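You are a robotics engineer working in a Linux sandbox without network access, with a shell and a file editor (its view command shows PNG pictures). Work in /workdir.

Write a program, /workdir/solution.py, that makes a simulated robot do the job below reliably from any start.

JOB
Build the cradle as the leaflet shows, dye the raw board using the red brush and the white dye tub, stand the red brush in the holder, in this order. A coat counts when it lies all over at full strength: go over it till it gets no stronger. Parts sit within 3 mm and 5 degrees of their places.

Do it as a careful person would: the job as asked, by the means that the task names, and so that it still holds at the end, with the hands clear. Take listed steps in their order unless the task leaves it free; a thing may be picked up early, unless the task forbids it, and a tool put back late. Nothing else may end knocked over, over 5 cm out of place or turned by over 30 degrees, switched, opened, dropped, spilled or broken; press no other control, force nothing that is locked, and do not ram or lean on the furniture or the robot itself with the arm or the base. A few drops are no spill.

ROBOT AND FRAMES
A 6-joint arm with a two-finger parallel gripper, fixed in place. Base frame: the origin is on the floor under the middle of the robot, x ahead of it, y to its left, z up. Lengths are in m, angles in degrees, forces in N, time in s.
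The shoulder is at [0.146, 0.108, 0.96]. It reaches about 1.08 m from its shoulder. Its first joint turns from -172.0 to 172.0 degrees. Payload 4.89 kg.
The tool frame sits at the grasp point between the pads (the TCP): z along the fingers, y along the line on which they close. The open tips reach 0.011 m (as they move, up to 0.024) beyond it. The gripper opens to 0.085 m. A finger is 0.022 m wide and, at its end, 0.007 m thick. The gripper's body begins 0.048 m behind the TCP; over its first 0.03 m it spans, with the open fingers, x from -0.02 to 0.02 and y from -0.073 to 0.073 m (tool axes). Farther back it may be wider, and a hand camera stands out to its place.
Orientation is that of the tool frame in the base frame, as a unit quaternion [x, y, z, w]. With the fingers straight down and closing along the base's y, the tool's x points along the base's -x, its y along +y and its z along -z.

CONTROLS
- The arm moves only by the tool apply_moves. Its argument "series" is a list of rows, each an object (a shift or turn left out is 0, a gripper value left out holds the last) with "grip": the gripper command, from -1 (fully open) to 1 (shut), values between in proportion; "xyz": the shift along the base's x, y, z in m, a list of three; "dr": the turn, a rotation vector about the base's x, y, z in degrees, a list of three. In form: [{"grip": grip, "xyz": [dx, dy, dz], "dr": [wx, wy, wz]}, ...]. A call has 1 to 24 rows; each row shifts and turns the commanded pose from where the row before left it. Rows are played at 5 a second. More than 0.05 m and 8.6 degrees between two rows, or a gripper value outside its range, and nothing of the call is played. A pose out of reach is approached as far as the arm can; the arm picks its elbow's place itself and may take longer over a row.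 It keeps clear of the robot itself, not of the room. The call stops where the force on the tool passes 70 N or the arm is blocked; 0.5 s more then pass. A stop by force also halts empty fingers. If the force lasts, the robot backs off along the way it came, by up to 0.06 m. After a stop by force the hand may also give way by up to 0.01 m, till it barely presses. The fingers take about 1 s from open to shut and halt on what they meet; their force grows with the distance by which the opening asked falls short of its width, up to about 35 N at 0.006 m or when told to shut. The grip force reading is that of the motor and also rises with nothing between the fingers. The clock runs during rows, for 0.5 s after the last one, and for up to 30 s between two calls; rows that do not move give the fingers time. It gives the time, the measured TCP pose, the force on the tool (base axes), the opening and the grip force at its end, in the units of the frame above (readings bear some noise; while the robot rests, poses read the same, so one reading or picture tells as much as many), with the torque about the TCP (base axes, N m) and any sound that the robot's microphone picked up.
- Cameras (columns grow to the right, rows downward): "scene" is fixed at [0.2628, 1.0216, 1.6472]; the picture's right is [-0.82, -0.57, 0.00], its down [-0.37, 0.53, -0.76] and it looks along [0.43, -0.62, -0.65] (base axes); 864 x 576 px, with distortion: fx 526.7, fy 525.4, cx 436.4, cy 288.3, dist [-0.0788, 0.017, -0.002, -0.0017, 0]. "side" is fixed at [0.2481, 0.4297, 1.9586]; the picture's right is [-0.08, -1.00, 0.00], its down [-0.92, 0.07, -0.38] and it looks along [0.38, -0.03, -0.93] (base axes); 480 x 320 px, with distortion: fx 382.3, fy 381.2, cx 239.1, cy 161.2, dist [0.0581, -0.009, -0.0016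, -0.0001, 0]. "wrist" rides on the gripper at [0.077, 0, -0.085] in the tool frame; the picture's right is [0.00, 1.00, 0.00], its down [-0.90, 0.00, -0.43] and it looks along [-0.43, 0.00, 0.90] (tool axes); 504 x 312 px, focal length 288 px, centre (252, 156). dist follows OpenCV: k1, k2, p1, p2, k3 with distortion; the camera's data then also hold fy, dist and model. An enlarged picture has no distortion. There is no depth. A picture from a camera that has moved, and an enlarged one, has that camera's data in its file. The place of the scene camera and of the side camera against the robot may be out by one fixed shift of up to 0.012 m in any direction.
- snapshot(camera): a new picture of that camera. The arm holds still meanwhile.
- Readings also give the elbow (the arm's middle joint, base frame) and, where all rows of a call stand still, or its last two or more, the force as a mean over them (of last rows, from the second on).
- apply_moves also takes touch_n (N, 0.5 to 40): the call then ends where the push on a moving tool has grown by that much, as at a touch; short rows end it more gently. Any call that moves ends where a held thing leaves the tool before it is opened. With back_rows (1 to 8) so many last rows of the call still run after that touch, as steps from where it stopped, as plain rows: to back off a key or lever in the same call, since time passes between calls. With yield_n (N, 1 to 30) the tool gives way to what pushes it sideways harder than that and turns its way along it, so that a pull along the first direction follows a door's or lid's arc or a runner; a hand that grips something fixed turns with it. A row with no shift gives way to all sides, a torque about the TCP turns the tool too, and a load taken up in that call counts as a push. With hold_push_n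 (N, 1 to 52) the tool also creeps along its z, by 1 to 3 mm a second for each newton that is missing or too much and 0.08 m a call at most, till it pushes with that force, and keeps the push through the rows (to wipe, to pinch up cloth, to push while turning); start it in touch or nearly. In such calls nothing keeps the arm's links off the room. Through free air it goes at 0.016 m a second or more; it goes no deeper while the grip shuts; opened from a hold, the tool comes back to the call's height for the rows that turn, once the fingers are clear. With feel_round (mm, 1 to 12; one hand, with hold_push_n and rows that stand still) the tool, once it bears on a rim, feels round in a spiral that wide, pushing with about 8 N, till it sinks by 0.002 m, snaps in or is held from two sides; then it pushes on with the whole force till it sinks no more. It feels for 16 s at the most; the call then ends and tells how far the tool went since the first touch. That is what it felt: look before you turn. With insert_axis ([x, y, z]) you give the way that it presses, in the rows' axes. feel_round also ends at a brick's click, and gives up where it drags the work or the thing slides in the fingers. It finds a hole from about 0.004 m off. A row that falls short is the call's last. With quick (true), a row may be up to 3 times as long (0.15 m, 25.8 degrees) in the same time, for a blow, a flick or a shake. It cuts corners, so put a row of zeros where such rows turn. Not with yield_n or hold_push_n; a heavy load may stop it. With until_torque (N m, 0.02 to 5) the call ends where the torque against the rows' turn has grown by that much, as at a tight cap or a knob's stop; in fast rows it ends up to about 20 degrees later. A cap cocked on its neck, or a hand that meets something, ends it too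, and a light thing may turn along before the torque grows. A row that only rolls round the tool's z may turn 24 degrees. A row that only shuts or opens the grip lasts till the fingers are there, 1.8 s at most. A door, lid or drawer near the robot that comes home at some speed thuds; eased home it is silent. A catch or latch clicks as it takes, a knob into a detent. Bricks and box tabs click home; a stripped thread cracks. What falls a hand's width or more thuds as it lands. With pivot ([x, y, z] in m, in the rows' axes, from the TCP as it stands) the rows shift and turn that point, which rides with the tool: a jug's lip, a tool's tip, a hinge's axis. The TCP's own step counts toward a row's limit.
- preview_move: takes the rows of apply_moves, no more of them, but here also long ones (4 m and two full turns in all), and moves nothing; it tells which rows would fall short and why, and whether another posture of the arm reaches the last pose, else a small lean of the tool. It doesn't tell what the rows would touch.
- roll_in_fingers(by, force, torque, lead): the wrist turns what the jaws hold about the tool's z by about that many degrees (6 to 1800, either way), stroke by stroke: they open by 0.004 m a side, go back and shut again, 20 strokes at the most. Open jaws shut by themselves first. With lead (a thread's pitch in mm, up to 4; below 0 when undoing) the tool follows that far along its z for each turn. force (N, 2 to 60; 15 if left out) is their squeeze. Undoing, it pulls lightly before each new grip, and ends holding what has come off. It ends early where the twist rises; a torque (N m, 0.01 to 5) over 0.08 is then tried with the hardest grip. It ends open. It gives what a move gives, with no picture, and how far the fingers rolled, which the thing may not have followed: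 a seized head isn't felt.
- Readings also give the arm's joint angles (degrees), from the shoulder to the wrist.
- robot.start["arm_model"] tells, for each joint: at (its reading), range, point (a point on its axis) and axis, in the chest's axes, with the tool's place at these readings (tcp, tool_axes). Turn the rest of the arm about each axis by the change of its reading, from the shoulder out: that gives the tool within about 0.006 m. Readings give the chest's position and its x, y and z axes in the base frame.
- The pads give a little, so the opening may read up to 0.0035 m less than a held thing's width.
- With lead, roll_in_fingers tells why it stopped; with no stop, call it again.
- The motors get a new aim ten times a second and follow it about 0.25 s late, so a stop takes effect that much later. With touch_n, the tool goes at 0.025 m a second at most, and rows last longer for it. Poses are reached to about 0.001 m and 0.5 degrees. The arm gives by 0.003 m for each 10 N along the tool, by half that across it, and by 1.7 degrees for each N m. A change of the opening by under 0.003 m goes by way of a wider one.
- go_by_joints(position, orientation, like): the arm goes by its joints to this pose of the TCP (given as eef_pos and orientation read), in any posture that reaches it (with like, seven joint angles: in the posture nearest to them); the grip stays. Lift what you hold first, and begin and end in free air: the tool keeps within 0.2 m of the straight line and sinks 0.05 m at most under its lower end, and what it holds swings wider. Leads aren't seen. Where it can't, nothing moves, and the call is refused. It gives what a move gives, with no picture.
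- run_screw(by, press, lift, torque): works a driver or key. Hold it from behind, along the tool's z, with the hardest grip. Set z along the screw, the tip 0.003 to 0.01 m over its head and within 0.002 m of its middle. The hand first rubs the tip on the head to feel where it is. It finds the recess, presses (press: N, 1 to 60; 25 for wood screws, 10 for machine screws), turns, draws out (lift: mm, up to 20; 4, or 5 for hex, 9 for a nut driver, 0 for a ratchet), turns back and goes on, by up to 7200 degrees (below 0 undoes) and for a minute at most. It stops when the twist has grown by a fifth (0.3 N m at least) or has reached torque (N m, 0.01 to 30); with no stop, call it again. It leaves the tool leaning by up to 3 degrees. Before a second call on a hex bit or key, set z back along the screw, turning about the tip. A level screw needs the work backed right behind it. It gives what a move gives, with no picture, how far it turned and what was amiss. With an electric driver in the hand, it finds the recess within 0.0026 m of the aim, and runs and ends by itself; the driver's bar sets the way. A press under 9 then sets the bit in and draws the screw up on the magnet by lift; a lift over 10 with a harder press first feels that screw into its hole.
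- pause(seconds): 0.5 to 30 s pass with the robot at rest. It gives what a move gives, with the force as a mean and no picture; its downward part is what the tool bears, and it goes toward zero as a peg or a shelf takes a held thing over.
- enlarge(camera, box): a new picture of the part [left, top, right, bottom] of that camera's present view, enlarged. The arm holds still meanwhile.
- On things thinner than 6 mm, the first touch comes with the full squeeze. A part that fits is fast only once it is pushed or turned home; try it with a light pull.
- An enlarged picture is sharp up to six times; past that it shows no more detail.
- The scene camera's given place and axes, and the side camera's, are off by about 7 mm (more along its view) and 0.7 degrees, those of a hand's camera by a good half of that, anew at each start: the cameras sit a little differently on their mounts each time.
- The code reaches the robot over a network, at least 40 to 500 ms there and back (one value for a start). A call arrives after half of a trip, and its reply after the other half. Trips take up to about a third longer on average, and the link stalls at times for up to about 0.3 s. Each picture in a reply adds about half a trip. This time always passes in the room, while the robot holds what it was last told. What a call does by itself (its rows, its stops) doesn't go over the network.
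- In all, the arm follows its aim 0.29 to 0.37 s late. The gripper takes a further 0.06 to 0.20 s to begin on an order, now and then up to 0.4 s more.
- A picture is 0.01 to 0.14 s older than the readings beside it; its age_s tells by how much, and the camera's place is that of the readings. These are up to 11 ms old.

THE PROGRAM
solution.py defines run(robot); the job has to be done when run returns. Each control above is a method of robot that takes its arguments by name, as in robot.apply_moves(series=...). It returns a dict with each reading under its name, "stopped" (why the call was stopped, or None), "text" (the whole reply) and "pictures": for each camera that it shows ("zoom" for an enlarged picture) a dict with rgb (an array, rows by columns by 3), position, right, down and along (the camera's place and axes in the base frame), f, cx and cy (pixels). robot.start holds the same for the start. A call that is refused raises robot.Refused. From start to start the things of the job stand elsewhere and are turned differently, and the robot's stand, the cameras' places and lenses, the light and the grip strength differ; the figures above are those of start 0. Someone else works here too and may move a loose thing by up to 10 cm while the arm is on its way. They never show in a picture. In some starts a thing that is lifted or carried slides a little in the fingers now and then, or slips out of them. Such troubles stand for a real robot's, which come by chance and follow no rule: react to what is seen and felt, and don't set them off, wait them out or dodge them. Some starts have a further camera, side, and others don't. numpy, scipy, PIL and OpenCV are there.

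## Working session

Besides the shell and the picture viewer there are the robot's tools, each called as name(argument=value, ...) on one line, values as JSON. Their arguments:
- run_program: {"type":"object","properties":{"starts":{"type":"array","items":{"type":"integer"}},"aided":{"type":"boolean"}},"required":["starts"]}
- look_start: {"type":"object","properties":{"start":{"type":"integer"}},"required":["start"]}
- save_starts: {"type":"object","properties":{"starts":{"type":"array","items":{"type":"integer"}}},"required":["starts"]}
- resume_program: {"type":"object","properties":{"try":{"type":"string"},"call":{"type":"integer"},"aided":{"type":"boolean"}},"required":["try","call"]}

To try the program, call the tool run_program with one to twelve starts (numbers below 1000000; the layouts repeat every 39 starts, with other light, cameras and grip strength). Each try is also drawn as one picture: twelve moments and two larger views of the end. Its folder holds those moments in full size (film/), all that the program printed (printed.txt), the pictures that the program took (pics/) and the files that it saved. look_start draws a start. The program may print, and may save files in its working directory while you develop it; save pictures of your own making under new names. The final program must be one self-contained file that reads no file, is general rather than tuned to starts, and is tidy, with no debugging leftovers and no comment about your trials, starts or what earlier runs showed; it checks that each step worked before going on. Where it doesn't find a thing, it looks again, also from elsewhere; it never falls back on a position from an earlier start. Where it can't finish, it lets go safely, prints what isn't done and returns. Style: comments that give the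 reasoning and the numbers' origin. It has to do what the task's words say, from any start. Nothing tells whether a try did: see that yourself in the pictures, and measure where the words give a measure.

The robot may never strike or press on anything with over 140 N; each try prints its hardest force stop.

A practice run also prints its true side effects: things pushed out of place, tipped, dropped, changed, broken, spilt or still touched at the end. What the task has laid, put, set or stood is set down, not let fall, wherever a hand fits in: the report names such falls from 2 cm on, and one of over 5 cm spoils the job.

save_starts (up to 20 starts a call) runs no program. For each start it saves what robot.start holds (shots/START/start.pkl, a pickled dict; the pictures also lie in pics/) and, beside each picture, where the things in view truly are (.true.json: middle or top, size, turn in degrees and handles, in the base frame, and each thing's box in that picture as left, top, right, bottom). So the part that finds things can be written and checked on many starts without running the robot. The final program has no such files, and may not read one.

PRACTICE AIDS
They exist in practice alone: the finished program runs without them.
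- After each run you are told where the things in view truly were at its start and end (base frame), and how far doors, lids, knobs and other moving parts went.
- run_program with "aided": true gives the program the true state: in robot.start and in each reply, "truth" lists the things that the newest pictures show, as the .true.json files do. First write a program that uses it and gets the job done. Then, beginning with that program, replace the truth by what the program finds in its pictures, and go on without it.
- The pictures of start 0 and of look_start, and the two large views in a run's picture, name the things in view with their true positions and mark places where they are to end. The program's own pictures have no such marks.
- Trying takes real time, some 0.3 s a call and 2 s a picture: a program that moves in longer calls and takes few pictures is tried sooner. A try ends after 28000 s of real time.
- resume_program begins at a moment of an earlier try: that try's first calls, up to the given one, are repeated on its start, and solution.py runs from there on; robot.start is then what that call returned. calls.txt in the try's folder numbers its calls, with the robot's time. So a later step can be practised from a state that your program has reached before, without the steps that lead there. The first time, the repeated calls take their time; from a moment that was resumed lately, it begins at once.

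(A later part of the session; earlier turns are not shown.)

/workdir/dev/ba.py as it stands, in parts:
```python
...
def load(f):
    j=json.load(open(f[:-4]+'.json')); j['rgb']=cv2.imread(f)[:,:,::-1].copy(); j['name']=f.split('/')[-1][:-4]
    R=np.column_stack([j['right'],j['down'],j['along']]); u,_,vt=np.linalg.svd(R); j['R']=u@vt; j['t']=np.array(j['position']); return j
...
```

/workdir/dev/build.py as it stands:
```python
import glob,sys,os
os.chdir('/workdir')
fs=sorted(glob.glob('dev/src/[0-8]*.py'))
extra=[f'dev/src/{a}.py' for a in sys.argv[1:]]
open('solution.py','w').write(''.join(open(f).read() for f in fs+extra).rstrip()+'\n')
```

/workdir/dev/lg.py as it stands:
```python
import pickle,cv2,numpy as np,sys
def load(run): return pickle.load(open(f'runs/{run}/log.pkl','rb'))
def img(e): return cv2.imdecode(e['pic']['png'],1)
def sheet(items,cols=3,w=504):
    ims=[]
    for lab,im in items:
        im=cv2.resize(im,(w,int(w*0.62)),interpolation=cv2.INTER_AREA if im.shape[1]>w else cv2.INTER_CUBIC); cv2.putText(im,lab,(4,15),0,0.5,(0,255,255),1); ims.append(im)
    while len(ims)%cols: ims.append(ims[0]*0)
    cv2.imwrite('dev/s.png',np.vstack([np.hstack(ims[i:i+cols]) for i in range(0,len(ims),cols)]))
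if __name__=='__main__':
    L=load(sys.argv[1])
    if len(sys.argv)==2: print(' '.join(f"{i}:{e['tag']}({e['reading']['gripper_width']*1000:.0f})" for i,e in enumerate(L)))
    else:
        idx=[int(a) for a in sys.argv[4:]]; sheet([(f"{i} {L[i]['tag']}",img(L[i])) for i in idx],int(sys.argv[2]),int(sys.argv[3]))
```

run_program(starts=[469,471,473,474,476,478,480,482,483,485,486,490], aided=true)

```text
start 469: the program ran to its end; ended at 1070 s after 591 calls; force stops 0; side effects: none; picture: runs/047_start469/film.png
truly, at the start (base frame, m): notched bearer middle [0.602, 0.503, 0.812], turned -93.0 degrees; short nail bar middle [0.603, -0.07, 0.818], turned 1.0 degrees; notched bearer middle [0.659, 0.484, 0.812], turned -88.0 degrees; short nail bar middle [0.672, -0.036, 0.818], turned 7.0 degrees; raw board middle [0.61, 0.189, 0.808], turned -90.0 degrees; red brush middle [0.778, -0.115, 0.886], turned -90.0 degrees; white dye tub middle [0.777, -0.025, 0.828], turned -75.0 degrees
truly, at the end (base frame, m): notched bearer middle [0.797, 0.19, 0.821], turned -90.0 degrees; short nail bar middle [0.756, 0.286, 0.838], turned -90.0 degrees; notched bearer middle [0.713, 0.19, 0.821], turned -90.0 degrees; short nail bar middle [0.756, 0.096, 0.838], turned -90.0 degrees; raw board middle [0.754, 0.19, 0.864], turned -90.0 degrees; red brush middle [0.779, -0.114, 0.886], turned -90.0 degrees; white dye tub middle [0.776, -0.025, 0.828], turned -75.0 degrees
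Done: cradle built, board dyed, brush in its holder. | setbacks 4

start 471: the program ran to its end; ended at 894 s after 509 calls; force stops 0; side effects: none; picture: runs/047_start471/film.png
truly, at the start (base frame, m): notched bearer middle [0.593, 0.53, 0.812], turned -96.0 degrees; short nail bar middle [0.619, -0.135, 0.818], turned -6.0 degrees; notched bearer middle [0.664, 0.59, 0.812], turned 87.0 degrees; short nail bar middle [0.706, -0.164, 0.818], turned 172.0 degrees; raw board middle [0.631, 0.241, 0.808], turned -92.0 degrees; red brush middle [0.778, -0.065, 0.886], turned -90.0 degrees; white dye tub middle [0.699, 0.027, 0.828], turned 144.0 degrees; holder top [0.778, -0.065, 0.804], turned -90.0 degrees
truly, at the end (base frame, m): notched bearer middle [0.713, 0.24, 0.821], turned -90.0 degrees; short nail bar middle [0.755, 0.334, 0.838], turned -90.0 degrees; notched bearer middle [0.797, 0.239, 0.821], turned 90.0 degrees; short nail bar middle [0.755, 0.145, 0.838], turned -90.0 degrees; raw board middle [0.755, 0.24, 0.864], turned -90.0 degrees; red brush middle [0.778, -0.069, 0.886], turned -90.0 degrees; white dye tub middle [0.699, 0.027, 0.828], turned 144.0 degrees; holder top [0.778, -0.065, 0.804], turned -90.0 degrees
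Done: cradle built, board dyed, brush in its holder. | setbacks 3

start 473: the program ran to its end; ended at 715 s after 423 calls; force stops 0; side effects: none; picture: runs/047_start473/film.png
truly, at the start (base frame, m): notched bearer middle [0.699, 0.462, 0.812], turned -95.0 degrees; short nail bar middle [0.731, -0.079, 0.818], turned 178.0 degrees; notched bearer middle [0.759, 0.496, 0.812], turned 94.0 degrees; short nail bar middle [0.812, -0.266, 0.818], turned 70.0 degrees; raw board middle [0.723, 0.136, 0.808], turned -97.0 degrees; red brush middle [0.878, -0.165, 0.886], turned -90.0 degrees; white dye tub middle [0.866, -0.068, 0.828], turned 91.0 degrees; holder top [0.878, -0.165, 0.804], turned -90.0 degrees
truly, at the end (base frame, m): notched bearer middle [0.897, 0.14, 0.821], turned -90.0 degrees; short nail bar middle [0.855, 0.235, 0.838], turned -90.0 degrees; notched bearer middle [0.813, 0.14, 0.821], turned 90.0 degrees; short nail bar middle [0.855, 0.045, 0.838], turned -90.0 degrees; raw board middle [0.855, 0.14, 0.864], turned -90.0 degrees; red brush middle [0.88, -0.169, 0.886], turned 90.0 degrees; white dye tub middle [0.866, -0.068, 0.828], turned 91.0 degrees; holder top [0.878, -0.165, 0.804], turned -90.0 degrees
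Done: cradle built, board dyed, brush in its holder. | setbacks 1

start 474: the program ran to its end; ended at 1296 s after 671 calls; force stops 0; side effects: none; picture: runs/047_start474/film.png
truly, at the start (base frame, m): notched bearer middle [0.602, 0.459, 0.812], turned -88.0 degrees; short nail bar middle [0.766, -0.074, 0.818], turned -7.0 degrees; notched bearer middle [0.656, 0.448, 0.812], turned -91.0 degrees; short nail bar middle [0.627, -0.128, 0.818], turned 78.0 degrees; raw board middle [0.612, 0.165, 0.808], turned 84.0 degrees; red brush middle [0.778, -0.165, 0.886], turned -90.0 degrees; white dye tub middle [0.789, -0.271, 0.828], turned 77.0 degrees; holder top [0.778, -0.165, 0.804], turned -90.0 degrees
truly, at the end (base frame, m): notched bearer middle [0.797, 0.14, 0.821], turned -90.0 degrees; short nail bar middle [0.755, 0.236, 0.838], turned -90.0 degrees; notched bearer middle [0.713, 0.14, 0.821], turned -90.0 degrees; short nail bar middle [0.755, 0.046, 0.838], turned -90.0 degrees; raw board middle [0.756, 0.142, 0.864], turned 91.0 degrees; red brush middle [0.777, -0.166, 0.886], turned -90.0 degrees; white dye tub middle [0.789, -0.271, 0.828], turned 77.0 degrees; holder top [0.778, -0.165, 0.804], turned -90.0 degrees
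Done: cradle built, board dyed, brush in its holder. | setbacks 5

start 476: the program ran to its end; ended at 916 s after 516 calls; force stops 0; side effects: none; picture: runs/047_start476/film.png
truly, at the start (base frame, m): notched bearer middle [0.647, 0.383, 0.812], turned -92.0 degrees; short nail bar middle [0.694, -0.258, 0.818], turned 6.0 degrees; notched bearer middle [0.709, 0.481, 0.812], turned -95.0 degrees; short nail bar middle [0.682, -0.099, 0.818], turned 17.0 degrees; raw board middle [0.67, 0.124, 0.808], turned 93.0 degrees; red brush middle [0.828, -0.165, 0.886], turned -90.0 degrees; white dye tub middle [0.835, -0.065, 0.828], turned 82.0 degrees; holder top [0.828, -0.165, 0.804], turned -90.0 degrees
truly, at the end (base frame, m): notched bearer middle [0.763, 0.14, 0.821], turned -90.0 degrees; short nail bar middle [0.805, 0.235, 0.838], turned -90.0 degrees; notched bearer middle [0.847, 0.14, 0.821], turned -90.0 degrees; short nail bar middle [0.805, 0.045, 0.838], turned -90.0 degrees; raw board middle [0.805, 0.142, 0.864], turned 90.0 degrees; red brush middle [0.827, -0.169, 0.887], turned -90.0 degrees; white dye tub middle [0.835, -0.067, 0.828], turned 82.0 degrees; holder top [0.828, -0.165, 0.804], turned -90.0 degrees
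Done: cradle built, board dyed, brush in its holder. | setbacks 2

start 478: the program ran to its end; ended at 1005 s after 527 calls; force stops 0; side effects: none; picture: runs/047_start478/film.png
truly, at the start (base frame, m): notched bearer middle [0.693, 0.364, 0.812], turned -96.0 degrees; short nail bar middle [0.733, -0.15, 0.818], turned -5.0 degrees; notched bearer middle [0.756, 0.459, 0.812], turned -86.0 degrees; short nail bar middle [0.794, -0.286, 0.818], turned 177.0 degrees; raw board middle [0.729, 0.104, 0.808], turned -91.0 degrees; red brush middle [0.878, -0.165, 0.886], turned -90.0 degrees; white dye tub middle [0.881, -0.058, 0.828], turned -76.0 degrees; holder top [0.878, -0.165, 0.804], turned -90.0 degrees
truly, at the end (base frame, m): notched bearer middle [0.897, 0.14, 0.821], turned -90.0 degrees; short nail bar middle [0.856, 0.235, 0.838], turned -90.0 degrees; notched bearer middle [0.813, 0.14, 0.821], turned -90.0 degrees; short nail bar middle [0.854, 0.045, 0.838], turned -90.0 degrees; raw board middle [0.854, 0.14, 0.864], turned -90.0 degrees; red brush middle [0.878, -0.165, 0.886], turned 90.0 degrees; white dye tub middle [0.881, -0.058, 0.828], turned -77.0 degrees; holder top [0.878, -0.165, 0.804], turned -90.0 degrees
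Done: cradle built, board dyed, brush in its holder. | setbacks 2

start 480: the program ran to its end; ended at 888 s after 492 calls; force stops 0; side effects: none; picture: runs/047_start480/film.png
truly, at the start (base frame, m): notched bearer middle [0.754, 0.478, 0.812], turned -97.0 degrees; short nail bar middle [0.748, -0.188, 0.818], turned 10.0 degrees; notched bearer middle [0.815, 0.482, 0.812], turned -87.0 degrees; short nail bar middle [0.846, -0.145, 0.818], turned -142.0 degrees; raw board middle [0.78, 0.075, 0.808], turned -69.0 degrees; red brush middle [0.928, -0.115, 0.886], turned -90.0 degrees; white dye tub middle [0.768, 0.265, 0.828], turned 169.0 degrees; holder top [0.928, -0.115, 0.804], turned -90.0 degrees
truly, at the end (base frame, m): notched bearer middle [0.947, 0.19, 0.821], turned -90.0 degrees; short nail bar middle [0.905, 0.095, 0.838], turned -90.0 degrees; notched bearer middle [0.863, 0.19, 0.821], turned -90.0 degrees; short nail bar middle [0.906, 0.284, 0.838], turned -90.0 degrees; raw board middle [0.905, 0.189, 0.864], turned -90.0 degrees; red brush middle [0.928, -0.116, 0.886], turned 90.0 degrees; white dye tub middle [0.768, 0.265, 0.828], turned 169.0 degrees; holder top [0.928, -0.115, 0.804], turned -90.0 degrees
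Done: cradle built, board dyed, brush in its holder. | setbacks 4

start 482: the program ran to its end; ended at 1145 s after 560 calls; force stops 0; side effects: none; picture: runs/047_start482/film.png
truly, at the start (base frame, m): notched bearer middle [0.7, 0.588, 0.812], turned 85.0 degrees; short nail bar middle [0.767, -0.106, 0.818], turned -153.0 degrees; notched bearer middle [0.76, 0.592, 0.812], turned -92.0 degrees; short nail bar middle [0.731, 0.105, 0.818], turned 17.0 degrees; raw board middle [0.724, 0.311, 0.808], turned -85.0 degrees; red brush middle [0.878, -0.015, 0.886], turned -90.0 degrees; white dye tub middle [0.844, 0.099, 0.828], turned -178.0 degrees; holder top [0.878, -0.015, 0.804], turned -90.0 degrees
truly, at the end (base frame, m): notched bearer middle [0.897, 0.29, 0.821], turned 90.0 degrees; short nail bar middle [0.856, 0.385, 0.838], turned -90.0 degrees; notched bearer middle [0.813, 0.29, 0.821], turned -90.0 degrees; short nail bar middle [0.854, 0.195, 0.838], turned -90.0 degrees; raw board middle [0.855, 0.29, 0.864], turned -90.0 degrees; red brush middle [0.88, -0.016, 0.886], turned -90.0 degrees; white dye tub middle [0.844, 0.099, 0.828], turned -178.0 degrees; holder top [0.878, -0.015, 0.804], turned -90.0 degrees
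Done: cradle built, board dyed, brush in its holder. | setbacks 5

start 483: the program ran to its end; ended at 1416 s after 655 calls; force stops 0; side effects: none; picture: runs/047_start483/film.png
truly, at the start (base frame, m): notched bearer middle [0.705, 0.511, 0.812], turned -86.0 degrees; short nail bar middle [0.718, -0.114, 0.818], turned 2.0 degrees; notched bearer middle [0.759, 0.477, 0.812], turned -88.0 degrees; short nail bar middle [0.809, -0.138, 0.818], turned -177.0 degrees; raw board middle [0.702, 0.216, 0.808], turned -84.0 degrees; red brush middle [0.878, -0.115, 0.886], turned -90.0 degrees; white dye tub middle [0.9, -0.013, 0.828], turned -2.0 degrees; holder top [0.878, -0.115, 0.804], turned -90.0 degrees
truly, at the end (base frame, m): notched bearer middle [0.897, 0.19, 0.821], turned -90.0 degrees; short nail bar middle [0.855, 0.285, 0.838], turned -90.0 degrees; notched bearer middle [0.813, 0.19, 0.821], turned -90.0 degrees; short nail bar middle [0.855, 0.095, 0.838], turned -90.0 degrees; raw board middle [0.855, 0.19, 0.864], turned -90.0 degrees; red brush middle [0.878, -0.116, 0.886], turned -90.0 degrees; white dye tub middle [0.9, -0.013, 0.828], turned -2.0 degrees; holder top [0.878, -0.115, 0.804], turned -90.0 degrees
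Done: cradle built, board dyed, brush in its holder. | setbacks 2

start 485: the program ran to its end; ended at 732 s after 413 calls; force stops 0; side effects: none; picture: runs/047_start485/film.png
truly, at the start (base frame, m): notched bearer middle [0.646, 0.591, 0.812], turned 95.0 degrees; short nail bar middle [0.697, 0.069, 0.818], turned -160.0 degrees; notched bearer middle [0.725, 0.608, 0.812], turned -89.0 degrees; short nail bar middle [0.795, -0.097, 0.818], turned -72.0 degrees; raw board middle [0.67, 0.3, 0.808], turned -102.0 degrees; red brush middle [0.828, -0.015, 0.886], turned -90.0 degrees; white dye tub middle [0.835, 0.084, 0.828], turned 12.0 degrees; holder top [0.828, -0.015, 0.804], turned -90.0 degrees
truly, at the end (base frame, m): notched bearer middle [0.847, 0.29, 0.821], turned 90.0 degrees; short nail bar middle [0.804, 0.195, 0.838], turned -90.0 degrees; notched bearer middle [0.763, 0.29, 0.821], turned -90.0 degrees; short nail bar middle [0.805, 0.385, 0.838], turned -90.0 degrees; raw board middle [0.805, 0.291, 0.864], turned -90.0 degrees; red brush middle [0.828, -0.014, 0.886], turned -89.0 degrees; white dye tub middle [0.835, 0.084, 0.828], turned 12.0 degrees; holder top [0.828, -0.015, 0.804], turned -90.0 degrees
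Done: cradle built, board dyed, brush in its holder. | setbacks 1

start 486: the program ran to its end; ended at 874 s after 425 calls; force stops 0; side effects: none; picture: runs/047_start486/film.png
truly, at the start (base frame, m): notched bearer middle [0.692, 0.367, 0.812], turned -91.0 degrees; short nail bar middle [0.692, -0.196, 0.818], turned 2.0 degrees; notched bearer middle [0.738, 0.39, 0.812], turned -88.0 degrees; short nail bar middle [0.878, -0.325, 0.818], turned -137.0 degrees; raw board middle [0.728, 0.072, 0.808], turned 85.0 degrees; red brush middle [0.878, -0.215, 0.886], turned -90.0 degrees; white dye tub middle [0.817, -0.118, 0.828], turned -64.0 degrees
truly, at the end (base frame, m): notched bearer middle [0.897, 0.09, 0.821], turned -90.0 degrees; short nail bar middle [0.856, 0.185, 0.838], turned -90.0 degrees; notched bearer middle [0.813, 0.09, 0.821], turned -90.0 degrees; short nail bar middle [0.856, -0.005, 0.838], turned -90.0 degrees; raw board middle [0.855, 0.091, 0.864], turned 90.0 degrees; red brush middle [0.88, -0.215, 0.886], turned -90.0 degrees; white dye tub middle [0.816, -0.118, 0.828], turned -64.0 degrees; holder top [0.878, -0.215, 0.804], turned -90.0 degrees
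Done: cradle built, board dyed, brush in its holder. | setbacks 2

start 490: the program ran to its end; ended at 1026 s after 534 calls; force stops 0; side effects: none; picture: runs/047_start490/film.png
truly, at the start (base frame, m): notched bearer middle [0.701, 0.499, 0.812], turned -91.0 degrees; short nail bar middle [0.707, -0.064, 0.818], turned -174.0 degrees; notched bearer middle [0.757, 0.479, 0.812], turned -87.0 degrees; short nail bar middle [0.824, -0.004, 0.818], turned 38.0 degrees; raw board middle [0.709, 0.172, 0.808], turned -85.0 degrees; red brush middle [0.878, -0.115, 0.886], turned -90.0 degrees; white dye tub middle [0.862, -0.226, 0.828], turned -156.0 degrees; holder top [0.878, -0.115, 0.804], turned -90.0 degrees
truly, at the end (base frame, m): notched bearer middle [0.897, 0.19, 0.821], turned -90.0 degrees; short nail bar middle [0.854, 0.285, 0.838], turned -90.0 degrees; notched bearer middle [0.813, 0.19, 0.821], turned -90.0 degrees; short nail bar middle [0.855, 0.095, 0.838], turned -90.0 degrees; raw board middle [0.855, 0.19, 0.864], turned -90.0 degrees; red brush middle [0.878, -0.115, 0.886], turned -90.0 degrees; white dye tub middle [0.862, -0.226, 0.828], turned -156.0 degrees; holder top [0.878, -0.115, 0.804], turned -90.0 degrees
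Done: cradle built, board dyed, brush in its holder. | setbacks 2
```

```bash
cd /workdir; python3 dev/build.py 90_dev; cat > dev/t38.py <<'EOF'
# final true offsets of the parts, against what the program believed
import sys,glob; sys.path[:0]=['.','dev']
from t3 import *
rows=[]
for p in sorted(glob.glob('runs/*/log.pkl')):
    run=p.split('/')[1]
    if int(run[:3])<30: continue
    if 'Done' not in open(f'runs/{run}/log.txt').read(): continue
    L=pickle.load(open(p,'rb'))
    H=[x for e in L for x in e['truth'] or [] if x['name']=='holder']
    B=[x for e in L[:3] for x in e['truth'] or [] if x['name']=='red brush']
    if not H and not B: continue
    h=H[0].get('top') if H else B[0]['centre']
    c=np.array([h[0]-0.0228,h[1]+0.305])
    e=L[-1]; b=[x for x in e['truth'] if x['name']=='raw board']
    if not b: continue
    f=[t[1] for t in e['things'] if t[0]=='board'][0]
    true=(np.array(b[0]['centre'][:2])-c)*1000; meas=(f[:2,3]-e['origin'][:2,3])*1000; o=(e['origin'][:2,3]-c)*1000
    rows.append((np.linalg.norm(true),run,true.round(1),meas.round(1),o.round(1),h))
rows.sort(key=lambda r:-r[0])
for r in rows[:14]: print(round(r[0],1),*r[1:])
T=np.array([r[2] for r in rows]); M=np.array([r[3] for r in rows]); O=np.array([r[4] for r in rows])
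print(len(rows),'true',T.mean(0),T.std(0),'meas',M.mean(0),M.std(0),'diff',(M-T).mean(0),(M-T).std(0),'origin',O.mean(0),O.std(0))
print(np.percentile([r[0] for r in rows],[50,75,90,95,99]))
EOF
python3 dev/t38.py
```

```text
Traceback (most recent call last):
  File "/workdir/dev/t38.py", line 8, in <module>
    if 'Done' not in open(f'runs/{run}/log.txt').read(): continue
                     ~~~~^^^^^^^^^^^^^^^^^^^^^^^
FileNotFoundError: [Errno 2] No such file or directory: 'runs/030_start3/log.txt'
```

```bash
cd /workdir; sed -i "s|open(f'runs/{run}/log.txt').read()|open(f'runs/{run}/printed.txt').read()|" dev/t38.py; python3 dev/t38.py; python3 - <<'EOF'
import pickle
L=pickle.load(open('/workdir/runs/047_start474/log.pkl','rb'))
for x in L[-1]['truth']: print(x)
EOF
```

```text
136.1 030_start8 [-135.2  -16. ] [-135.3  -15.7] [0.2 0.6] [0.828, -0.165, 0.804]
136.1 031_start8 [-135.2  -16. ] [-135.4  -15.6] [0.  0.6] [0.828, -0.165, 0.804]
124.2 030_start3 [-124.2    1. ] [-124.2    1.4] [ 0.9 -0.7] [0.778, -0.065, 0.804]
2.2 047_start474 [0.8 2. ] [ 0.9 -0.9] [0.8 0. ] [0.778, -0.165, 0.804]
2.0 047_start476 [-0.2  2. ] [ 0.4 -0.3] [0.2 0.8] [0.828, -0.165, 0.804]
1.8 043_start217 [1.8 0. ] [1.6 0.5] [1.  0.9] [0.878, -0.115, 0.804]
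1.6 032_start80 [-1.2 -1. ] [-0.6 -0.4] [-1.3 -0. ] [0.878, -0.065, 0.804]
1.6 043_start197 [-1.2 -1. ] [-0.6 -0.5] [-0.2 -1.1] [0.878, -0.065, 0.804]
1.6 043_start330 [-1.2 -1. ] [-1.  -0.1] [ 0.6 -1.4] [0.878, -0.215, 0.804]
1.6 046_start433 [-1.2 -1. ] [-0.9 -0.6] [-0.8 -0.7] [0.928, -0.115, 0.804]
1.6 046_start453 [-1.2  1. ] [-0.5  0.3] [ 0.9 -0.1] [0.878, -0.115, 0.804]
1.3 041_start120 [ 0.8 -1. ] [ 1.1 -0.7] [0.1 1.4] [0.778, -0.065, 0.804]
1.3 046_start442 [0.8 1. ] [0.6 0.4] [-0.6  0.3] [0.878, -0.165, 0.804]
1.3 045_start5 [ 0.8 -1. ] [ 0.6 -0.4] [ 1.5 -0.1] [0.878, -0.165, 0.804]
67 true [-6.08059701 -0.35820896] [27.19005656  2.83212642] meas [-5.85970149 -0.37761194] [27.25832782  2.7236839 ] diff [ 0.22089552 -0.01940299] [0.3496426  0.61285698] origin [-0.17313433  0.02985075] [0.74964312 0.75231284]
[  1.0198039    1.2          1.56204994   2.11083868 136.14345375]
{'name': 'notched bearer', 'centre': [0.797, 0.14, 0.821], 'size': [0.25, 0.024, 0.024], 'yaw': -90.0, 'tilt': 0, 'foot_top_z': [0.809, 0.833]}
{'name': 'short nail bar', 'centre': [0.755, 0.236, 0.838], 'size': [0.03, 0.136, 0.036], 'yaw': -90.0, 'tilt': 0, 'foot_top_z': [0.82, 0.856]}
{'name': 'notched bearer', 'centre': [0.713, 0.14, 0.821], 'size': [0.25, 0.024, 0.024], 'yaw': -90.0, 'tilt': 0, 'foot_top_z': [0.809, 0.833]}
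{'name': 'short nail bar', 'centre': [0.755, 0.046, 0.838], 'size': [0.03, 0.136, 0.036], 'yaw': -90.0, 'tilt': 0, 'foot_top_z': [0.82, 0.856]}
{'name': 'raw board', 'centre': [0.756, 0.142, 0.864], 'size': [0.224, 0.056, 0.017], 'yaw': 91.0, 'tilt': 0, 'foot_top_z': [0.856, 0.873]}
{'name': 'red brush', 'centre': [0.777, -0.166, 0.886], 'size': [0.012, 0.028, 0.165], 'yaw': -90.0, 'tilt': 0, 'foot_top_z': [0.804, 0.969]}
{'name': 'white dye tub', 'centre': [0.789, -0.271, 0.828], 'size': [0.088, 0.086, 0.056], 'yaw': 77.0, 'tilt': 0, 'foot_top_z': [0.8, 0.856]}
{'name': 'holder', 'top': [0.778, -0.165, 0.804], 'size': [0.017, 0.033], 'yaw': -90.0}
{'name': 'small pigeonhole drawer', 'centre': [1.09, 0.149, 0.857], 'size': [0.16, 0.2, 0.053], 'yaw': -1.0, 'tilt': 0, 'foot_top_z': [0.831, 0.884]}
{'name': 'small framed panel', 'centre': [1.13, 0.275, 0.892], 'size': [0.278, 0.22, 0.017], 'yaw': -94.0, 'tilt': 0, 'foot_top_z': [0.884, 0.901]}
{'name': 'nail cradle leaflet', 'centre': [0.755, 0.508, 0.947], 'size': [0.42, 0.121, 0.295], 'yaw': -90.0, 'tilt': 0, 'foot_top_z': [0.8, 1.095]}
{'name': 'dyed maple slat', 'centre': [0.91, -0.245, 0.828], 'size': [0.54, 0.08, 0.012], 'yaw': -89.0, 'tilt': 0, 'foot_top_z': [0.822, 0.834]}
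{'name': 'paper-wrapped board', 'centre': [1.052, 0.362, 0.815], 'size': [0.646, 0.4, 0.031], 'yaw': -90.0, 'tilt': 0, 'foot_top_z': [0.8, 0.831]}
```

```bash
cd /workdir; grep -n "^SEATS\|SEATS *=" runs/030_start8/solution.py runs/031_start8/solution.py runs/030_start3/solution.py | cut -c1-160; for r in 474 476; do echo == $r; grep -E "board|DROP|Setback" runs/047_start$r/log.txt | cut -c1-150; done
```

```text
runs/030_start8/solution.py:1441:SEATS = ((BEARER, flat((0, -0.042, 0.009), 0)), (BEARER, flat((0, 0.042, 0.009), 0)),
runs/031_start8/solution.py:1445:SEATS = ((BEARER, flat((0, -0.042, 0.009), 0)), (BEARER, flat((0, 0.042, 0.009), 0)),
runs/030_start3/solution.py:1441:SEATS = ((BEARER, flat((0, -0.042, 0.009), 0)), (BEARER, flat((0, 0.042, 0.009), 0)),
== 474
   board [ 25.4 142.6   0. ] -96.0 err [ 1.4  0.4 -0.2] yaw -0.0 
Setback: it slipped out of the fingers
take board t=394.8 cost 0.5 roll 0 w 0.056 at [-0.  0. 22.] z [-0. -0. -1.]
   sight #34/1 q0.89 board err [ 1.2  0.5 -0.2] yaw 0.1
   sight #35/1 q0.86 board err [ 1.1  0.6 -0.2] yaw 0.0
   hold #36 q0.99 moved [ 0.   1.1 -1.1] [ 0.  -0.1  0.1] board err [ 1.3  0.  -2. ] yaw 0.0 tilt 0/1
   hold #37 q0.93 moved [ 0.2 -0.6  0.5] [-0.  -0.5 -0.1] board err [ 0.5  0.  -1.1] yaw -0.2
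   sight #38/1 q0.87 board err [ 0.9  0.1 -0.2] yaw 0.2
   sight #46/1 q0.91 board err [ 1.1 -0.4 -0.2] yaw 0.2
   sight #51/1 q0.90 board err [ 0.9 -0.4 -0.2] yaw 0.2
Setback: it slipped out of the fingers
Setback: it slipped out of the fingers
DROP red brush [-183.  -31.  168.] t 739.8
Setback: it slipped out of the fingers
   sight #87/1 q0.91 board err [ 0.9 -0.2 -0.2] yaw 0.2
DROP red brush [-293.  -14.  167.] t 980.2
Setback: it slipped out of the fingers
   sight #109/1 q0.90 board err [ 1.8 -1.  -0.2] yaw -0.4
   sight #115/2 q0.92 board err [ 1.3 -0.7 -0.2] yaw -0.4
Done: cradle built, board dyed, brush in its holder.
== 476
   board [-15.8 135.4   0. ] 92.9 err [-0.   1.  -0.1] yaw -0.1 
take board t=287.4 cost 0.5 roll 0 w 0.056 at [-0.  0. 22.] z [-0.  0. -1.]
   sight #28/1 q0.84 board err [ 0.2  1.1 -0.1] yaw -0.1
   sight #29/1 q0.89 board err [ 0.4  1.1 -0.1] yaw -0.1
   hold #30 q0.99 moved [-0.  -0.6 -0.5] [-0.   0.1 -0.4] board err [ 0.4  0.3 -1.6] yaw -0.1
   hold #31 q0.91 moved [ 0.  -0.1  0. ] [-0.  -0.   0.1] board err [ 0.6  1.1 -0.7] yaw 0.1
   sight #32/1 q0.91 board err [ 0.8  0.4 -0.1] yaw -0.1
   sight #40/1 q0.92 board err [ 1.1  0.3 -0.1] yaw -0.0
DROP red brush [-89. -21. 173.] t 422.8
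Setback: it slipped out of the fingers
DROP red brush [-207.  -31.  164.] t 615.7
Setback: it slipped out of the fingers
   sight #80/1 q0.91 board err [ 0.9  0.9 -0.1] yaw 0.4
   sight #86/2 q0.89 board err [ 0.7  0.9 -0.1] yaw 0.4
Done: cradle built, board dyed, brush in its holder.
```

```bash
cd /workdir; tail -32 runs/030_start8/solution.py | cut -c1-170
```

```text
_wrap(Planner,'by_way_of',after=lambda s,r,b,*a:print('   staged',round(r[0].cost,1),None if r[1] is None else (apply(inv(s.origin),r[1][:3,3])*1000).round()))
_wrap(Handler,'attainable',after=lambda s,r,b,g:np.linalg.norm(turn_of(r@inv(g)))>1 and print('   tipped',np.linalg.norm(turn_of(r@inv(g))).round()))


# test: do shallow grasps hold the lying brush?
LIMIT[0]=1500
Job.open_seat=lambda s:None
Job.occupant=lambda s,shape,seat:Thing(shape,s.plan.origin@seat)
Job.inspect=lambda s:True
_TESTS=[(0.007,0,0),(0.007,0,15),(0.007,15,15),(0.007,30,-15),(0.007,45,0),(0.007,0,-15)]
def _sh_dye(self):
    brush=self.all_of(BRUSH)[0]
    self.locate(brush,self.look_round(brush.centre,0.25),LEANING)
    spots=list(itertools.islice((s for s in self.plan.spots(brush,[np.eye(4)],brush.place) if gaps(s@BRUSH.hull,self.plan.obstacles(brush)[1:]).min()>0.04),12))
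    self.bring([brush],spots)
    while _TESTS:
        depth,lean,roll=_TESTS.pop(0)
        try:
            self.find_again(brush); f=brush.frame; opts=[]
            for w,frames,costs in self.plan.grasps(BRUSH):
                for F,c in zip(frames,costs):
                    T=f@F
                    if w==0.016 and abs(lowest(T@hand_boxes(w))-lowest(brush.hull)-depth)<0.001 and abs(np.degrees(np.arccos(-T[2,2]))-lean)<3:
                        c+=self.plan.strain((f@about_length(BRUSH,roll)@F)[None],w+PLAY,self.plan.obstacles(brush))[0]; opts.append(Grasp(F,w,c,roll))
            g=min(opts,key=lambda g:g.cost,default=Grasp()); print('TEST',depth,lean,roll,g.cost)
            if not np.isfinite(g.cost): continue
            self.take(brush,g); print('   opening',self.arm.opening)
            t=self.arm.tool; self.arm.straight(pose((0,0.06,0))@t,0.03); self.arm.straight(t,0.03); self.deliver(f); print('   HELD')
        except Trouble as e:
            print('   FAILED',e); self.recover(False)
    self.coated=True
Job.dye=_sh_dye
```

```bash
cd /workdir; python3 dev/build.py; wc -l solution.py; awk 'length>120' solution.py | wc -l; grep -n -i -E "truth|pickle|open\(|debug|trial|start [0-9]|print\(" solution.py; python3 -m pyflakes solution.py 2>&1 | head; python3 -m pycodestyle --max-line-length=120 solution.py 2>&1 | head -3; python3 - <<'EOF'
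import ast,re,collections
src=open('/workdir/solution.py').read(); t=ast.parse(src)
names=[n.name for n in ast.walk(t) if isinstance(n,(ast.FunctionDef,ast.ClassDef))]
for n in t.body:
    if isinstance(n,ast.Assign):
        for x in ast.walk(n.targets[0]):
            if isinstance(x,ast.Name): names.append(x.id)
print('unused:',[n for n in set(names) if len(re.findall(r'\b'+n+r'\b',src))<2])
EOF
grep -n "#" solution.py | sed 's/^[0-9]*:.*# //' | grep -i -E "run|tried|seen in|earlier|showed|found that|start" 
```

```text
1769 solution.py
0
1735:                print(f"Setback: {trouble}")
1742:                        print(f"Setback: {further}")
1769:    print("Not done: " + "; ".join(undone) if undone else "Done: cradle built, board dyed, brush in its holder.")
python3.13: No module named pyflakes
python3.13: No module named pycodestyle
unused: []
The two edges of a face that shows as a sliver, only a pixel or two wide, run into each other.
Seen along the bar, the nails of a row run together and both ways look alike; such views have no say.
```

run_program(starts=[25,26,27,28,29,30,31,32,33,34,35,36])

```text
start 25: the program ran to its end; ended at 830 s after 418 calls; force stops 0; side effects: none; picture: runs/048_start25/film.png
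truly, at the start (base frame, m): notched bearer middle [0.606, 0.583, 0.812], turned -89.0 degrees; short nail bar middle [0.596, 0.094, 0.818], turned 3.0 degrees; notched bearer middle [0.666, 0.565, 0.812], turned -87.0 degrees; short nail bar middle [0.658, 0.09, 0.818], turned -171.0 degrees; raw board middle [0.62, 0.298, 0.808], turned -84.0 degrees; red brush middle [0.778, -0.015, 0.886], turned -90.0 degrees; white dye tub middle [0.778, 0.085, 0.828], turned -158.0 degrees; holder top [0.778, -0.015, 0.804], turned -90.0 degrees
truly, at the end (base frame, m): notched bearer middle [0.797, 0.29, 0.821], turned -90.0 degrees; short nail bar middle [0.754, 0.386, 0.838], turned -90.0 degrees; notched bearer middle [0.713, 0.29, 0.821], turned -90.0 degrees; short nail bar middle [0.754, 0.195, 0.838], turned -90.0 degrees; raw board middle [0.755, 0.29, 0.864], turned -90.0 degrees; red brush middle [0.778, -0.016, 0.886], turned -90.0 degrees; white dye tub middle [0.778, 0.085, 0.828], turned -158.0 degrees; holder top [0.778, -0.015, 0.804], turned -90.0 degrees
Done: cradle built, board dyed, brush in its holder.

start 26: the program ran to its end; ended at 970 s after 420 calls; force stops 0; side effects: none; picture: runs/048_start26/film.png
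truly, at the start (base frame, m): notched bearer middle [0.652, 0.437, 0.812], turned -86.0 degrees; short nail bar middle [0.659, -0.129, 0.818], turned 177.0 degrees; notched bearer middle [0.715, 0.454, 0.812], turned -93.0 degrees; short nail bar middle [0.802, -0.278, 0.818], turned 122.0 degrees; raw board middle [0.683, 0.115, 0.808], turned -87.0 degrees; red brush middle [0.828, -0.165, 0.886], turned -90.0 degrees; white dye tub middle [0.797, -0.081, 0.828], turned 113.0 degrees; holder top [0.828, -0.165, 0.804], turned -90.0 degrees
truly, at the end (base frame, m): notched bearer middle [0.847, 0.14, 0.821], turned -90.0 degrees; short nail bar middle [0.805, 0.235, 0.838], turned -90.0 degrees; notched bearer middle [0.763, 0.14, 0.821], turned -90.0 degrees; short nail bar middle [0.805, 0.044, 0.838], turned -90.0 degrees; raw board middle [0.805, 0.14, 0.864], turned -90.0 degrees; red brush middle [0.828, -0.161, 0.886], turned -90.0 degrees; white dye tub middle [0.797, -0.081, 0.828], turned 113.0 degrees; holder top [0.828, -0.165, 0.804], turned -90.0 degrees
Done: cradle built, board dyed, brush in its holder.

start 27: the program ran to its end; ended at 817 s after 400 calls; force stops 0; side effects: none; picture: runs/048_start27/film.png
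truly, at the start (base frame, m): notched bearer middle [0.605, 0.514, 0.812], turned -90.0 degrees; short nail bar middle [0.711, -0.15, 0.818], turned 42.0 degrees; notched bearer middle [0.657, 0.546, 0.812], turned -92.0 degrees; short nail bar middle [0.679, 0.021, 0.818], turned -175.0 degrees; raw board middle [0.608, 0.222, 0.808], turned 83.0 degrees; red brush middle [0.778, -0.065, 0.886], turned -90.0 degrees; white dye tub middle [0.78, 0.042, 0.828], turned -110.0 degrees; holder top [0.778, -0.065, 0.804], turned -90.0 degrees
truly, at the end (base frame, m): notched bearer middle [0.797, 0.24, 0.821], turned -90.0 degrees; short nail bar middle [0.754, 0.335, 0.838], turned -90.0 degrees; notched bearer middle [0.713, 0.24, 0.821], turned -90.0 degrees; short nail bar middle [0.754, 0.144, 0.838], turned -90.0 degrees; raw board middle [0.755, 0.241, 0.864], turned 90.0 degrees; red brush middle [0.777, -0.069, 0.886], turned -90.0 degrees; white dye tub middle [0.78, 0.042, 0.828], turned -110.0 degrees; holder top [0.778, -0.065, 0.804], turned -90.0 degrees
Setback: the bearer lies otherwise than was planned for
Done: cradle built, board dyed, brush in its holder.

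start 28: the program ran to its end; ended at 692 s after 392 calls; force stops 0; side effects: none; picture: runs/048_start28/film.png
truly, at the start (base frame, m): notched bearer middle [0.653, 0.501, 0.812], turned -90.0 degrees; short nail bar middle [0.647, -0.068, 0.818], turned 4.0 degrees; notched bearer middle [0.713, 0.521, 0.812], turned -88.0 degrees; short nail bar middle [0.717, -0.074, 0.818], turned -4.0 degrees; raw board middle [0.68, 0.164, 0.808], turned -89.0 degrees; red brush middle [0.828, -0.115, 0.886], turned -90.0 degrees; white dye tub middle [0.839, -0.015, 0.828], turned -32.0 degrees; holder top [0.828, -0.115, 0.804], turned -90.0 degrees
truly, at the end (base frame, m): notched bearer middle [0.847, 0.19, 0.821], turned -90.0 degrees; short nail bar middle [0.805, 0.095, 0.838], turned -90.0 degrees; notched bearer middle [0.763, 0.19, 0.821], turned -90.0 degrees; short nail bar middle [0.805, 0.286, 0.838], turned -90.0 degrees; raw board middle [0.805, 0.19, 0.864], turned -90.0 degrees; red brush middle [0.828, -0.111, 0.886], turned -90.0 degrees; white dye tub middle [0.839, -0.015, 0.828], turned -32.0 degrees; holder top [0.828, -0.115, 0.804], turned -90.0 degrees
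Done: cradle built, board dyed, brush in its holder.

start 29: the program ran to its end; ended at 797 s after 402 calls; force stops 0; side effects: none; picture: runs/048_start29/film.png
truly, at the start (base frame, m): notched bearer middle [0.668, 0.596, 0.812], turned -90.0 degrees; short nail bar middle [0.77, -0.138, 0.818], turned -110.0 degrees; notched bearer middle [0.713, 0.6, 0.812], turned -92.0 degrees; short nail bar middle [0.697, -0.015, 0.818], turned 149.0 degrees; raw board middle [0.666, 0.304, 0.808], turned -91.0 degrees; red brush middle [0.828, -0.015, 0.886], turned -90.0 degrees; white dye tub middle [0.836, 0.088, 0.828], turned 158.0 degrees; holder top [0.828, -0.015, 0.804], turned -90.0 degrees
truly, at the end (base frame, m): notched bearer middle [0.847, 0.29, 0.821], turned -90.0 degrees; short nail bar middle [0.804, 0.195, 0.838], turned -90.0 degrees; notched bearer middle [0.763, 0.29, 0.821], turned -90.0 degrees; short nail bar middle [0.806, 0.385, 0.838], turned -90.0 degrees; raw board middle [0.806, 0.29, 0.864], turned -90.0 degrees; red brush middle [0.826, -0.019, 0.886], turned -90.0 degrees; white dye tub middle [0.836, 0.088, 0.828], turned 158.0 degrees; holder top [0.828, -0.015, 0.804], turned -90.0 degrees
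Done: cradle built, board dyed, brush in its holder.

start 30: the program ran to its end; ended at 744 s after 406 calls; force stops 0; side effects: none; picture: runs/048_start30/film.png
truly, at the start (base frame, m): notched bearer middle [0.69, 0.431, 0.812], turned -101.0 degrees; short nail bar middle [0.7, -0.2, 0.818], turned -172.0 degrees; notched bearer middle [0.774, 0.423, 0.812], turned -83.0 degrees; short nail bar middle [0.786, -0.164, 0.818], turned -177.0 degrees; raw board middle [0.715, 0.134, 0.808], turned -81.0 degrees; red brush middle [0.878, -0.165, 0.886], turned -90.0 degrees; white dye tub middle [0.894, -0.063, 0.828], turned 90.0 degrees; holder top [0.878, -0.165, 0.804], turned -90.0 degrees
truly, at the end (base frame, m): notched bearer middle [0.897, 0.14, 0.821], turned -90.0 degrees; short nail bar middle [0.856, 0.235, 0.838], turned -90.0 degrees; notched bearer middle [0.813, 0.14, 0.821], turned -90.0 degrees; short nail bar middle [0.855, 0.045, 0.838], turned -90.0 degrees; raw board middle [0.855, 0.14, 0.864], turned -90.0 degrees; red brush middle [0.877, -0.165, 0.886], turned -89.0 degrees; white dye tub middle [0.894, -0.063, 0.828], turned 90.0 degrees; holder top [0.878, -0.165, 0.804], turned -90.0 degrees
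Done: cradle built, board dyed, brush in its holder.

start 31: the program ran to its end; ended at 725 s after 400 calls; force stops 0; side effects: none; picture: runs/048_start31/film.png
truly, at the start (base frame, m): notched bearer middle [0.604, 0.59, 0.812], turned 92.0 degrees; short nail bar middle [0.722, -0.138, 0.818], turned -79.0 degrees; notched bearer middle [0.665, 0.563, 0.812], turned -98.0 degrees; short nail bar middle [0.625, -0.006, 0.818], turned 22.0 degrees; raw board middle [0.635, 0.205, 0.808], turned -90.0 degrees; red brush middle [0.778, -0.065, 0.886], turned -90.0 degrees; white dye tub middle [0.74, 0.025, 0.828], turned -156.0 degrees; holder top [0.778, -0.065, 0.804], turned -90.0 degrees
truly, at the end (base frame, m): notched bearer middle [0.797, 0.24, 0.821], turned 90.0 degrees; short nail bar middle [0.754, 0.336, 0.838], turned -90.0 degrees; notched bearer middle [0.713, 0.24, 0.821], turned -90.0 degrees; short nail bar middle [0.755, 0.145, 0.838], turned -90.0 degrees; raw board middle [0.755, 0.24, 0.864], turned -90.0 degrees; red brush middle [0.778, -0.069, 0.886], turned -90.0 degrees; white dye tub middle [0.74, 0.025, 0.828], turned -156.0 degrees
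Done: cradle built, board dyed, brush in its holder.

start 32: the program ran to its end; ended at 715 s after 414 calls; force stops 0; side effects: none; picture: runs/048_start32/film.png
truly, at the start (base frame, m): notched bearer middle [0.675, 0.588, 0.812], turned -93.0 degrees; short nail bar middle [0.691, 0.045, 0.818], turned -1.0 degrees; notched bearer middle [0.756, 0.633, 0.812], turned 74.0 degrees; short nail bar middle [0.742, 0.058, 0.818], turned 3.0 degrees; raw board middle [0.721, 0.285, 0.808], turned -88.0 degrees; red brush middle [0.878, -0.015, 0.886], turned -90.0 degrees; white dye tub middle [0.854, 0.091, 0.828], turned -24.0 degrees; holder top [0.878, -0.015, 0.804], turned -90.0 degrees
truly, at the end (base frame, m): notched bearer middle [0.897, 0.29, 0.821], turned -90.0 degrees; short nail bar middle [0.856, 0.385, 0.838], turned -90.0 degrees; notched bearer middle [0.813, 0.29, 0.821], turned 90.0 degrees; short nail bar middle [0.855, 0.195, 0.838], turned -90.0 degrees; raw board middle [0.854, 0.29, 0.864], turned -90.0 degrees; red brush middle [0.88, -0.019, 0.887], turned -90.0 degrees; white dye tub middle [0.854, 0.091, 0.828], turned -24.0 degrees; holder top [0.878, -0.015, 0.804], turned -90.0 degrees
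Done: cradle built, board dyed, brush in its holder.

start 33: the program ran to its end; ended at 1223 s after 614 calls; force stops 0; side effects: none; picture: runs/048_start33/film.png
truly, at the start (base frame, m): notched bearer middle [0.711, 0.472, 0.812], turned -88.0 degrees; short nail bar middle [0.698, -0.101, 0.818], turned -3.0 degrees; notched bearer middle [0.786, 0.48, 0.812], turned 87.0 degrees; short nail bar middle [0.799, -0.033, 0.818], turned -53.0 degrees; raw board middle [0.714, 0.21, 0.808], turned -91.0 degrees; red brush middle [0.878, -0.115, 0.886], turned -90.0 degrees; white dye tub middle [0.811, -0.203, 0.828], turned 149.0 degrees; holder top [0.878, -0.115, 0.804], turned -90.0 degrees
truly, at the end (base frame, m): notched bearer middle [0.897, 0.19, 0.821], turned 90.0 degrees; short nail bar middle [0.856, 0.095, 0.838], turned -90.0 degrees; notched bearer middle [0.813, 0.19, 0.821], turned 90.0 degrees; short nail bar middle [0.855, 0.285, 0.838], turned -90.0 degrees; raw board middle [0.854, 0.19, 0.864], turned -90.0 degrees; red brush middle [0.878, -0.115, 0.886], turned -89.0 degrees; white dye tub middle [0.811, -0.203, 0.828], turned 149.0 degrees; holder top [0.878, -0.115, 0.804], turned -90.0 degrees
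Setback: the bearer was gripped too far along
Setback: it slipped out of the fingers
Setback: it slipped out of the fingers
Done: cradle built, board dyed, brush in its holder.

start 34: the program ran to its end; ended at 899 s after 474 calls; force stops 0; side effects: none; picture: runs/048_start34/film.png
truly, at the start (base frame, m): notched bearer middle [0.589, 0.532, 0.812], turned -91.0 degrees; short nail bar middle [0.656, -0.139, 0.818], turned -73.0 degrees; notched bearer middle [0.637, 0.515, 0.812], turned -90.0 degrees; short nail bar middle [0.616, 0.03, 0.818], turned 27.0 degrees; raw board middle [0.618, 0.237, 0.808], turned -90.0 degrees; red brush middle [0.778, -0.065, 0.886], turned -90.0 degrees; white dye tub middle [0.742, 0.05, 0.828], turned 164.0 degrees; holder top [0.778, -0.065, 0.804], turned -90.0 degrees
truly, at the end (base frame, m): notched bearer middle [0.713, 0.239, 0.821], turned -90.0 degrees; short nail bar middle [0.756, 0.335, 0.838], turned -90.0 degrees; notched bearer middle [0.797, 0.239, 0.821], turned -90.0 degrees; short nail bar middle [0.754, 0.144, 0.838], turned -90.0 degrees; raw board middle [0.755, 0.24, 0.864], turned -90.0 degrees; red brush middle [0.777, -0.069, 0.887], turned -90.0 degrees; white dye tub middle [0.742, 0.05, 0.828], turned 164.0 degrees; holder top [0.778, -0.065, 0.804], turned -90.0 degrees
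Setback: the nail bar is not where it was
Setback: it slipped out of the fingers
Done: cradle built, board dyed, brush in its holder.

start 35: the program ran to its end; ended at 1000 s after 480 calls; force stops 0; side effects: none; picture: runs/048_start35/film.png
truly, at the start (base frame, m): notched bearer middle [0.714, 0.602, 0.812], turned -96.0 degrees; short nail bar middle [0.699, 0.032, 0.818], turned -9.0 degrees; notched bearer middle [0.783, 0.626, 0.812], turned -89.0 degrees; short nail bar middle [0.791, 0.068, 0.818], turned 10.0 degrees; raw board middle [0.714, 0.291, 0.808], turned -92.0 degrees; red brush middle [0.878, -0.015, 0.886], turned -90.0 degrees; white dye tub middle [0.868, -0.128, 0.828], turned 51.0 degrees; holder top [0.878, -0.015, 0.804], turned -90.0 degrees
truly, at the end (base frame, m): notched bearer middle [0.897, 0.29, 0.821], turned -90.0 degrees; short nail bar middle [0.855, 0.385, 0.838], turned -90.0 degrees; notched bearer middle [0.813, 0.29, 0.821], turned -90.0 degrees; short nail bar middle [0.855, 0.194, 0.838], turned -90.0 degrees; raw board middle [0.855, 0.289, 0.864], turned -90.0 degrees; red brush middle [0.877, -0.015, 0.886], turned -90.0 degrees; white dye tub middle [0.868, -0.128, 0.828], turned 51.0 degrees; holder top [0.878, -0.015, 0.804], turned -90.0 degrees
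Done: cradle built, board dyed, brush in its holder.

start 36: the program ran to its end; ended at 724 s after 411 calls; force stops 0; side effects: none; picture: runs/048_start36/film.png
truly, at the start (base frame, m): notched bearer middle [0.641, 0.501, 0.812], turned -93.0 degrees; short nail bar middle [0.663, -0.026, 0.818], turned 179.0 degrees; notched bearer middle [0.7, 0.489, 0.812], turned -89.0 degrees; short nail bar middle [0.72, -0.194, 0.818], turned 88.0 degrees; raw board middle [0.657, 0.196, 0.808], turned -92.0 degrees; red brush middle [0.828, -0.115, 0.886], turned -90.0 degrees; white dye tub middle [0.791, -0.009, 0.828], turned 160.0 degrees; holder top [0.828, -0.115, 0.804], turned -90.0 degrees
truly, at the end (base frame, m): notched bearer middle [0.763, 0.19, 0.821], turned -90.0 degrees; short nail bar middle [0.805, 0.286, 0.838], turned -90.0 degrees; notched bearer middle [0.847, 0.19, 0.821], turned -90.0 degrees; short nail bar middle [0.805, 0.095, 0.838], turned -90.0 degrees; raw board middle [0.805, 0.19, 0.864], turned -90.0 degrees; red brush middle [0.827, -0.119, 0.886], turned -89.0 degrees; white dye tub middle [0.791, -0.009, 0.828], turned 160.0 degrees; holder top [0.828, -0.115, 0.804], turned -90.0 degrees
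Done: cradle built, board dyed, brush in its holder.
```

```bash
cd /workdir; cp solution.py dev/solution_048.py; ls runs/048_start25 runs/048_start25/film; ls runs/048_start25/pics | head -8; ls runs/048_start25/pics | tail -4; python3 - <<'EOF'
import glob,cv2,numpy as np
ims=[]
for n in range(25,37):
    P=sorted(p for p in glob.glob(f'runs/048_start{n}/pics/*wrist*') if not p.endswith('json'))
    im=cv2.imread(P[-2]); cv2.putText(im,str(n),(5,22),0,0.8,(255,0,0),2); ims.append(im)
cv2.imwrite('dev/s.png',np.vstack([np.hstack(ims[i:i+4]) for i in (0,4,8)]))
EOF
```

```text
runs/048_start25:
calls.txt
film
film.png
pics
printed.txt
solution.py

runs/048_start25/film:
00_0s.png
01_50s.png
02_73s.png
03_113s.png
04_146s.png
05_209s.png
06_260s.png
07_362s.png
08_452s.png
09_623s.png
10_735s.png
11_830s.png
000_scene.json
000_scene.png
000_side.json
000_side.png
000_wrist.json
000_wrist.png
004_wrist.json
004_wrist.png
466_wrist.json
466_wrist.png
468_wrist.json
468_wrist.png
```

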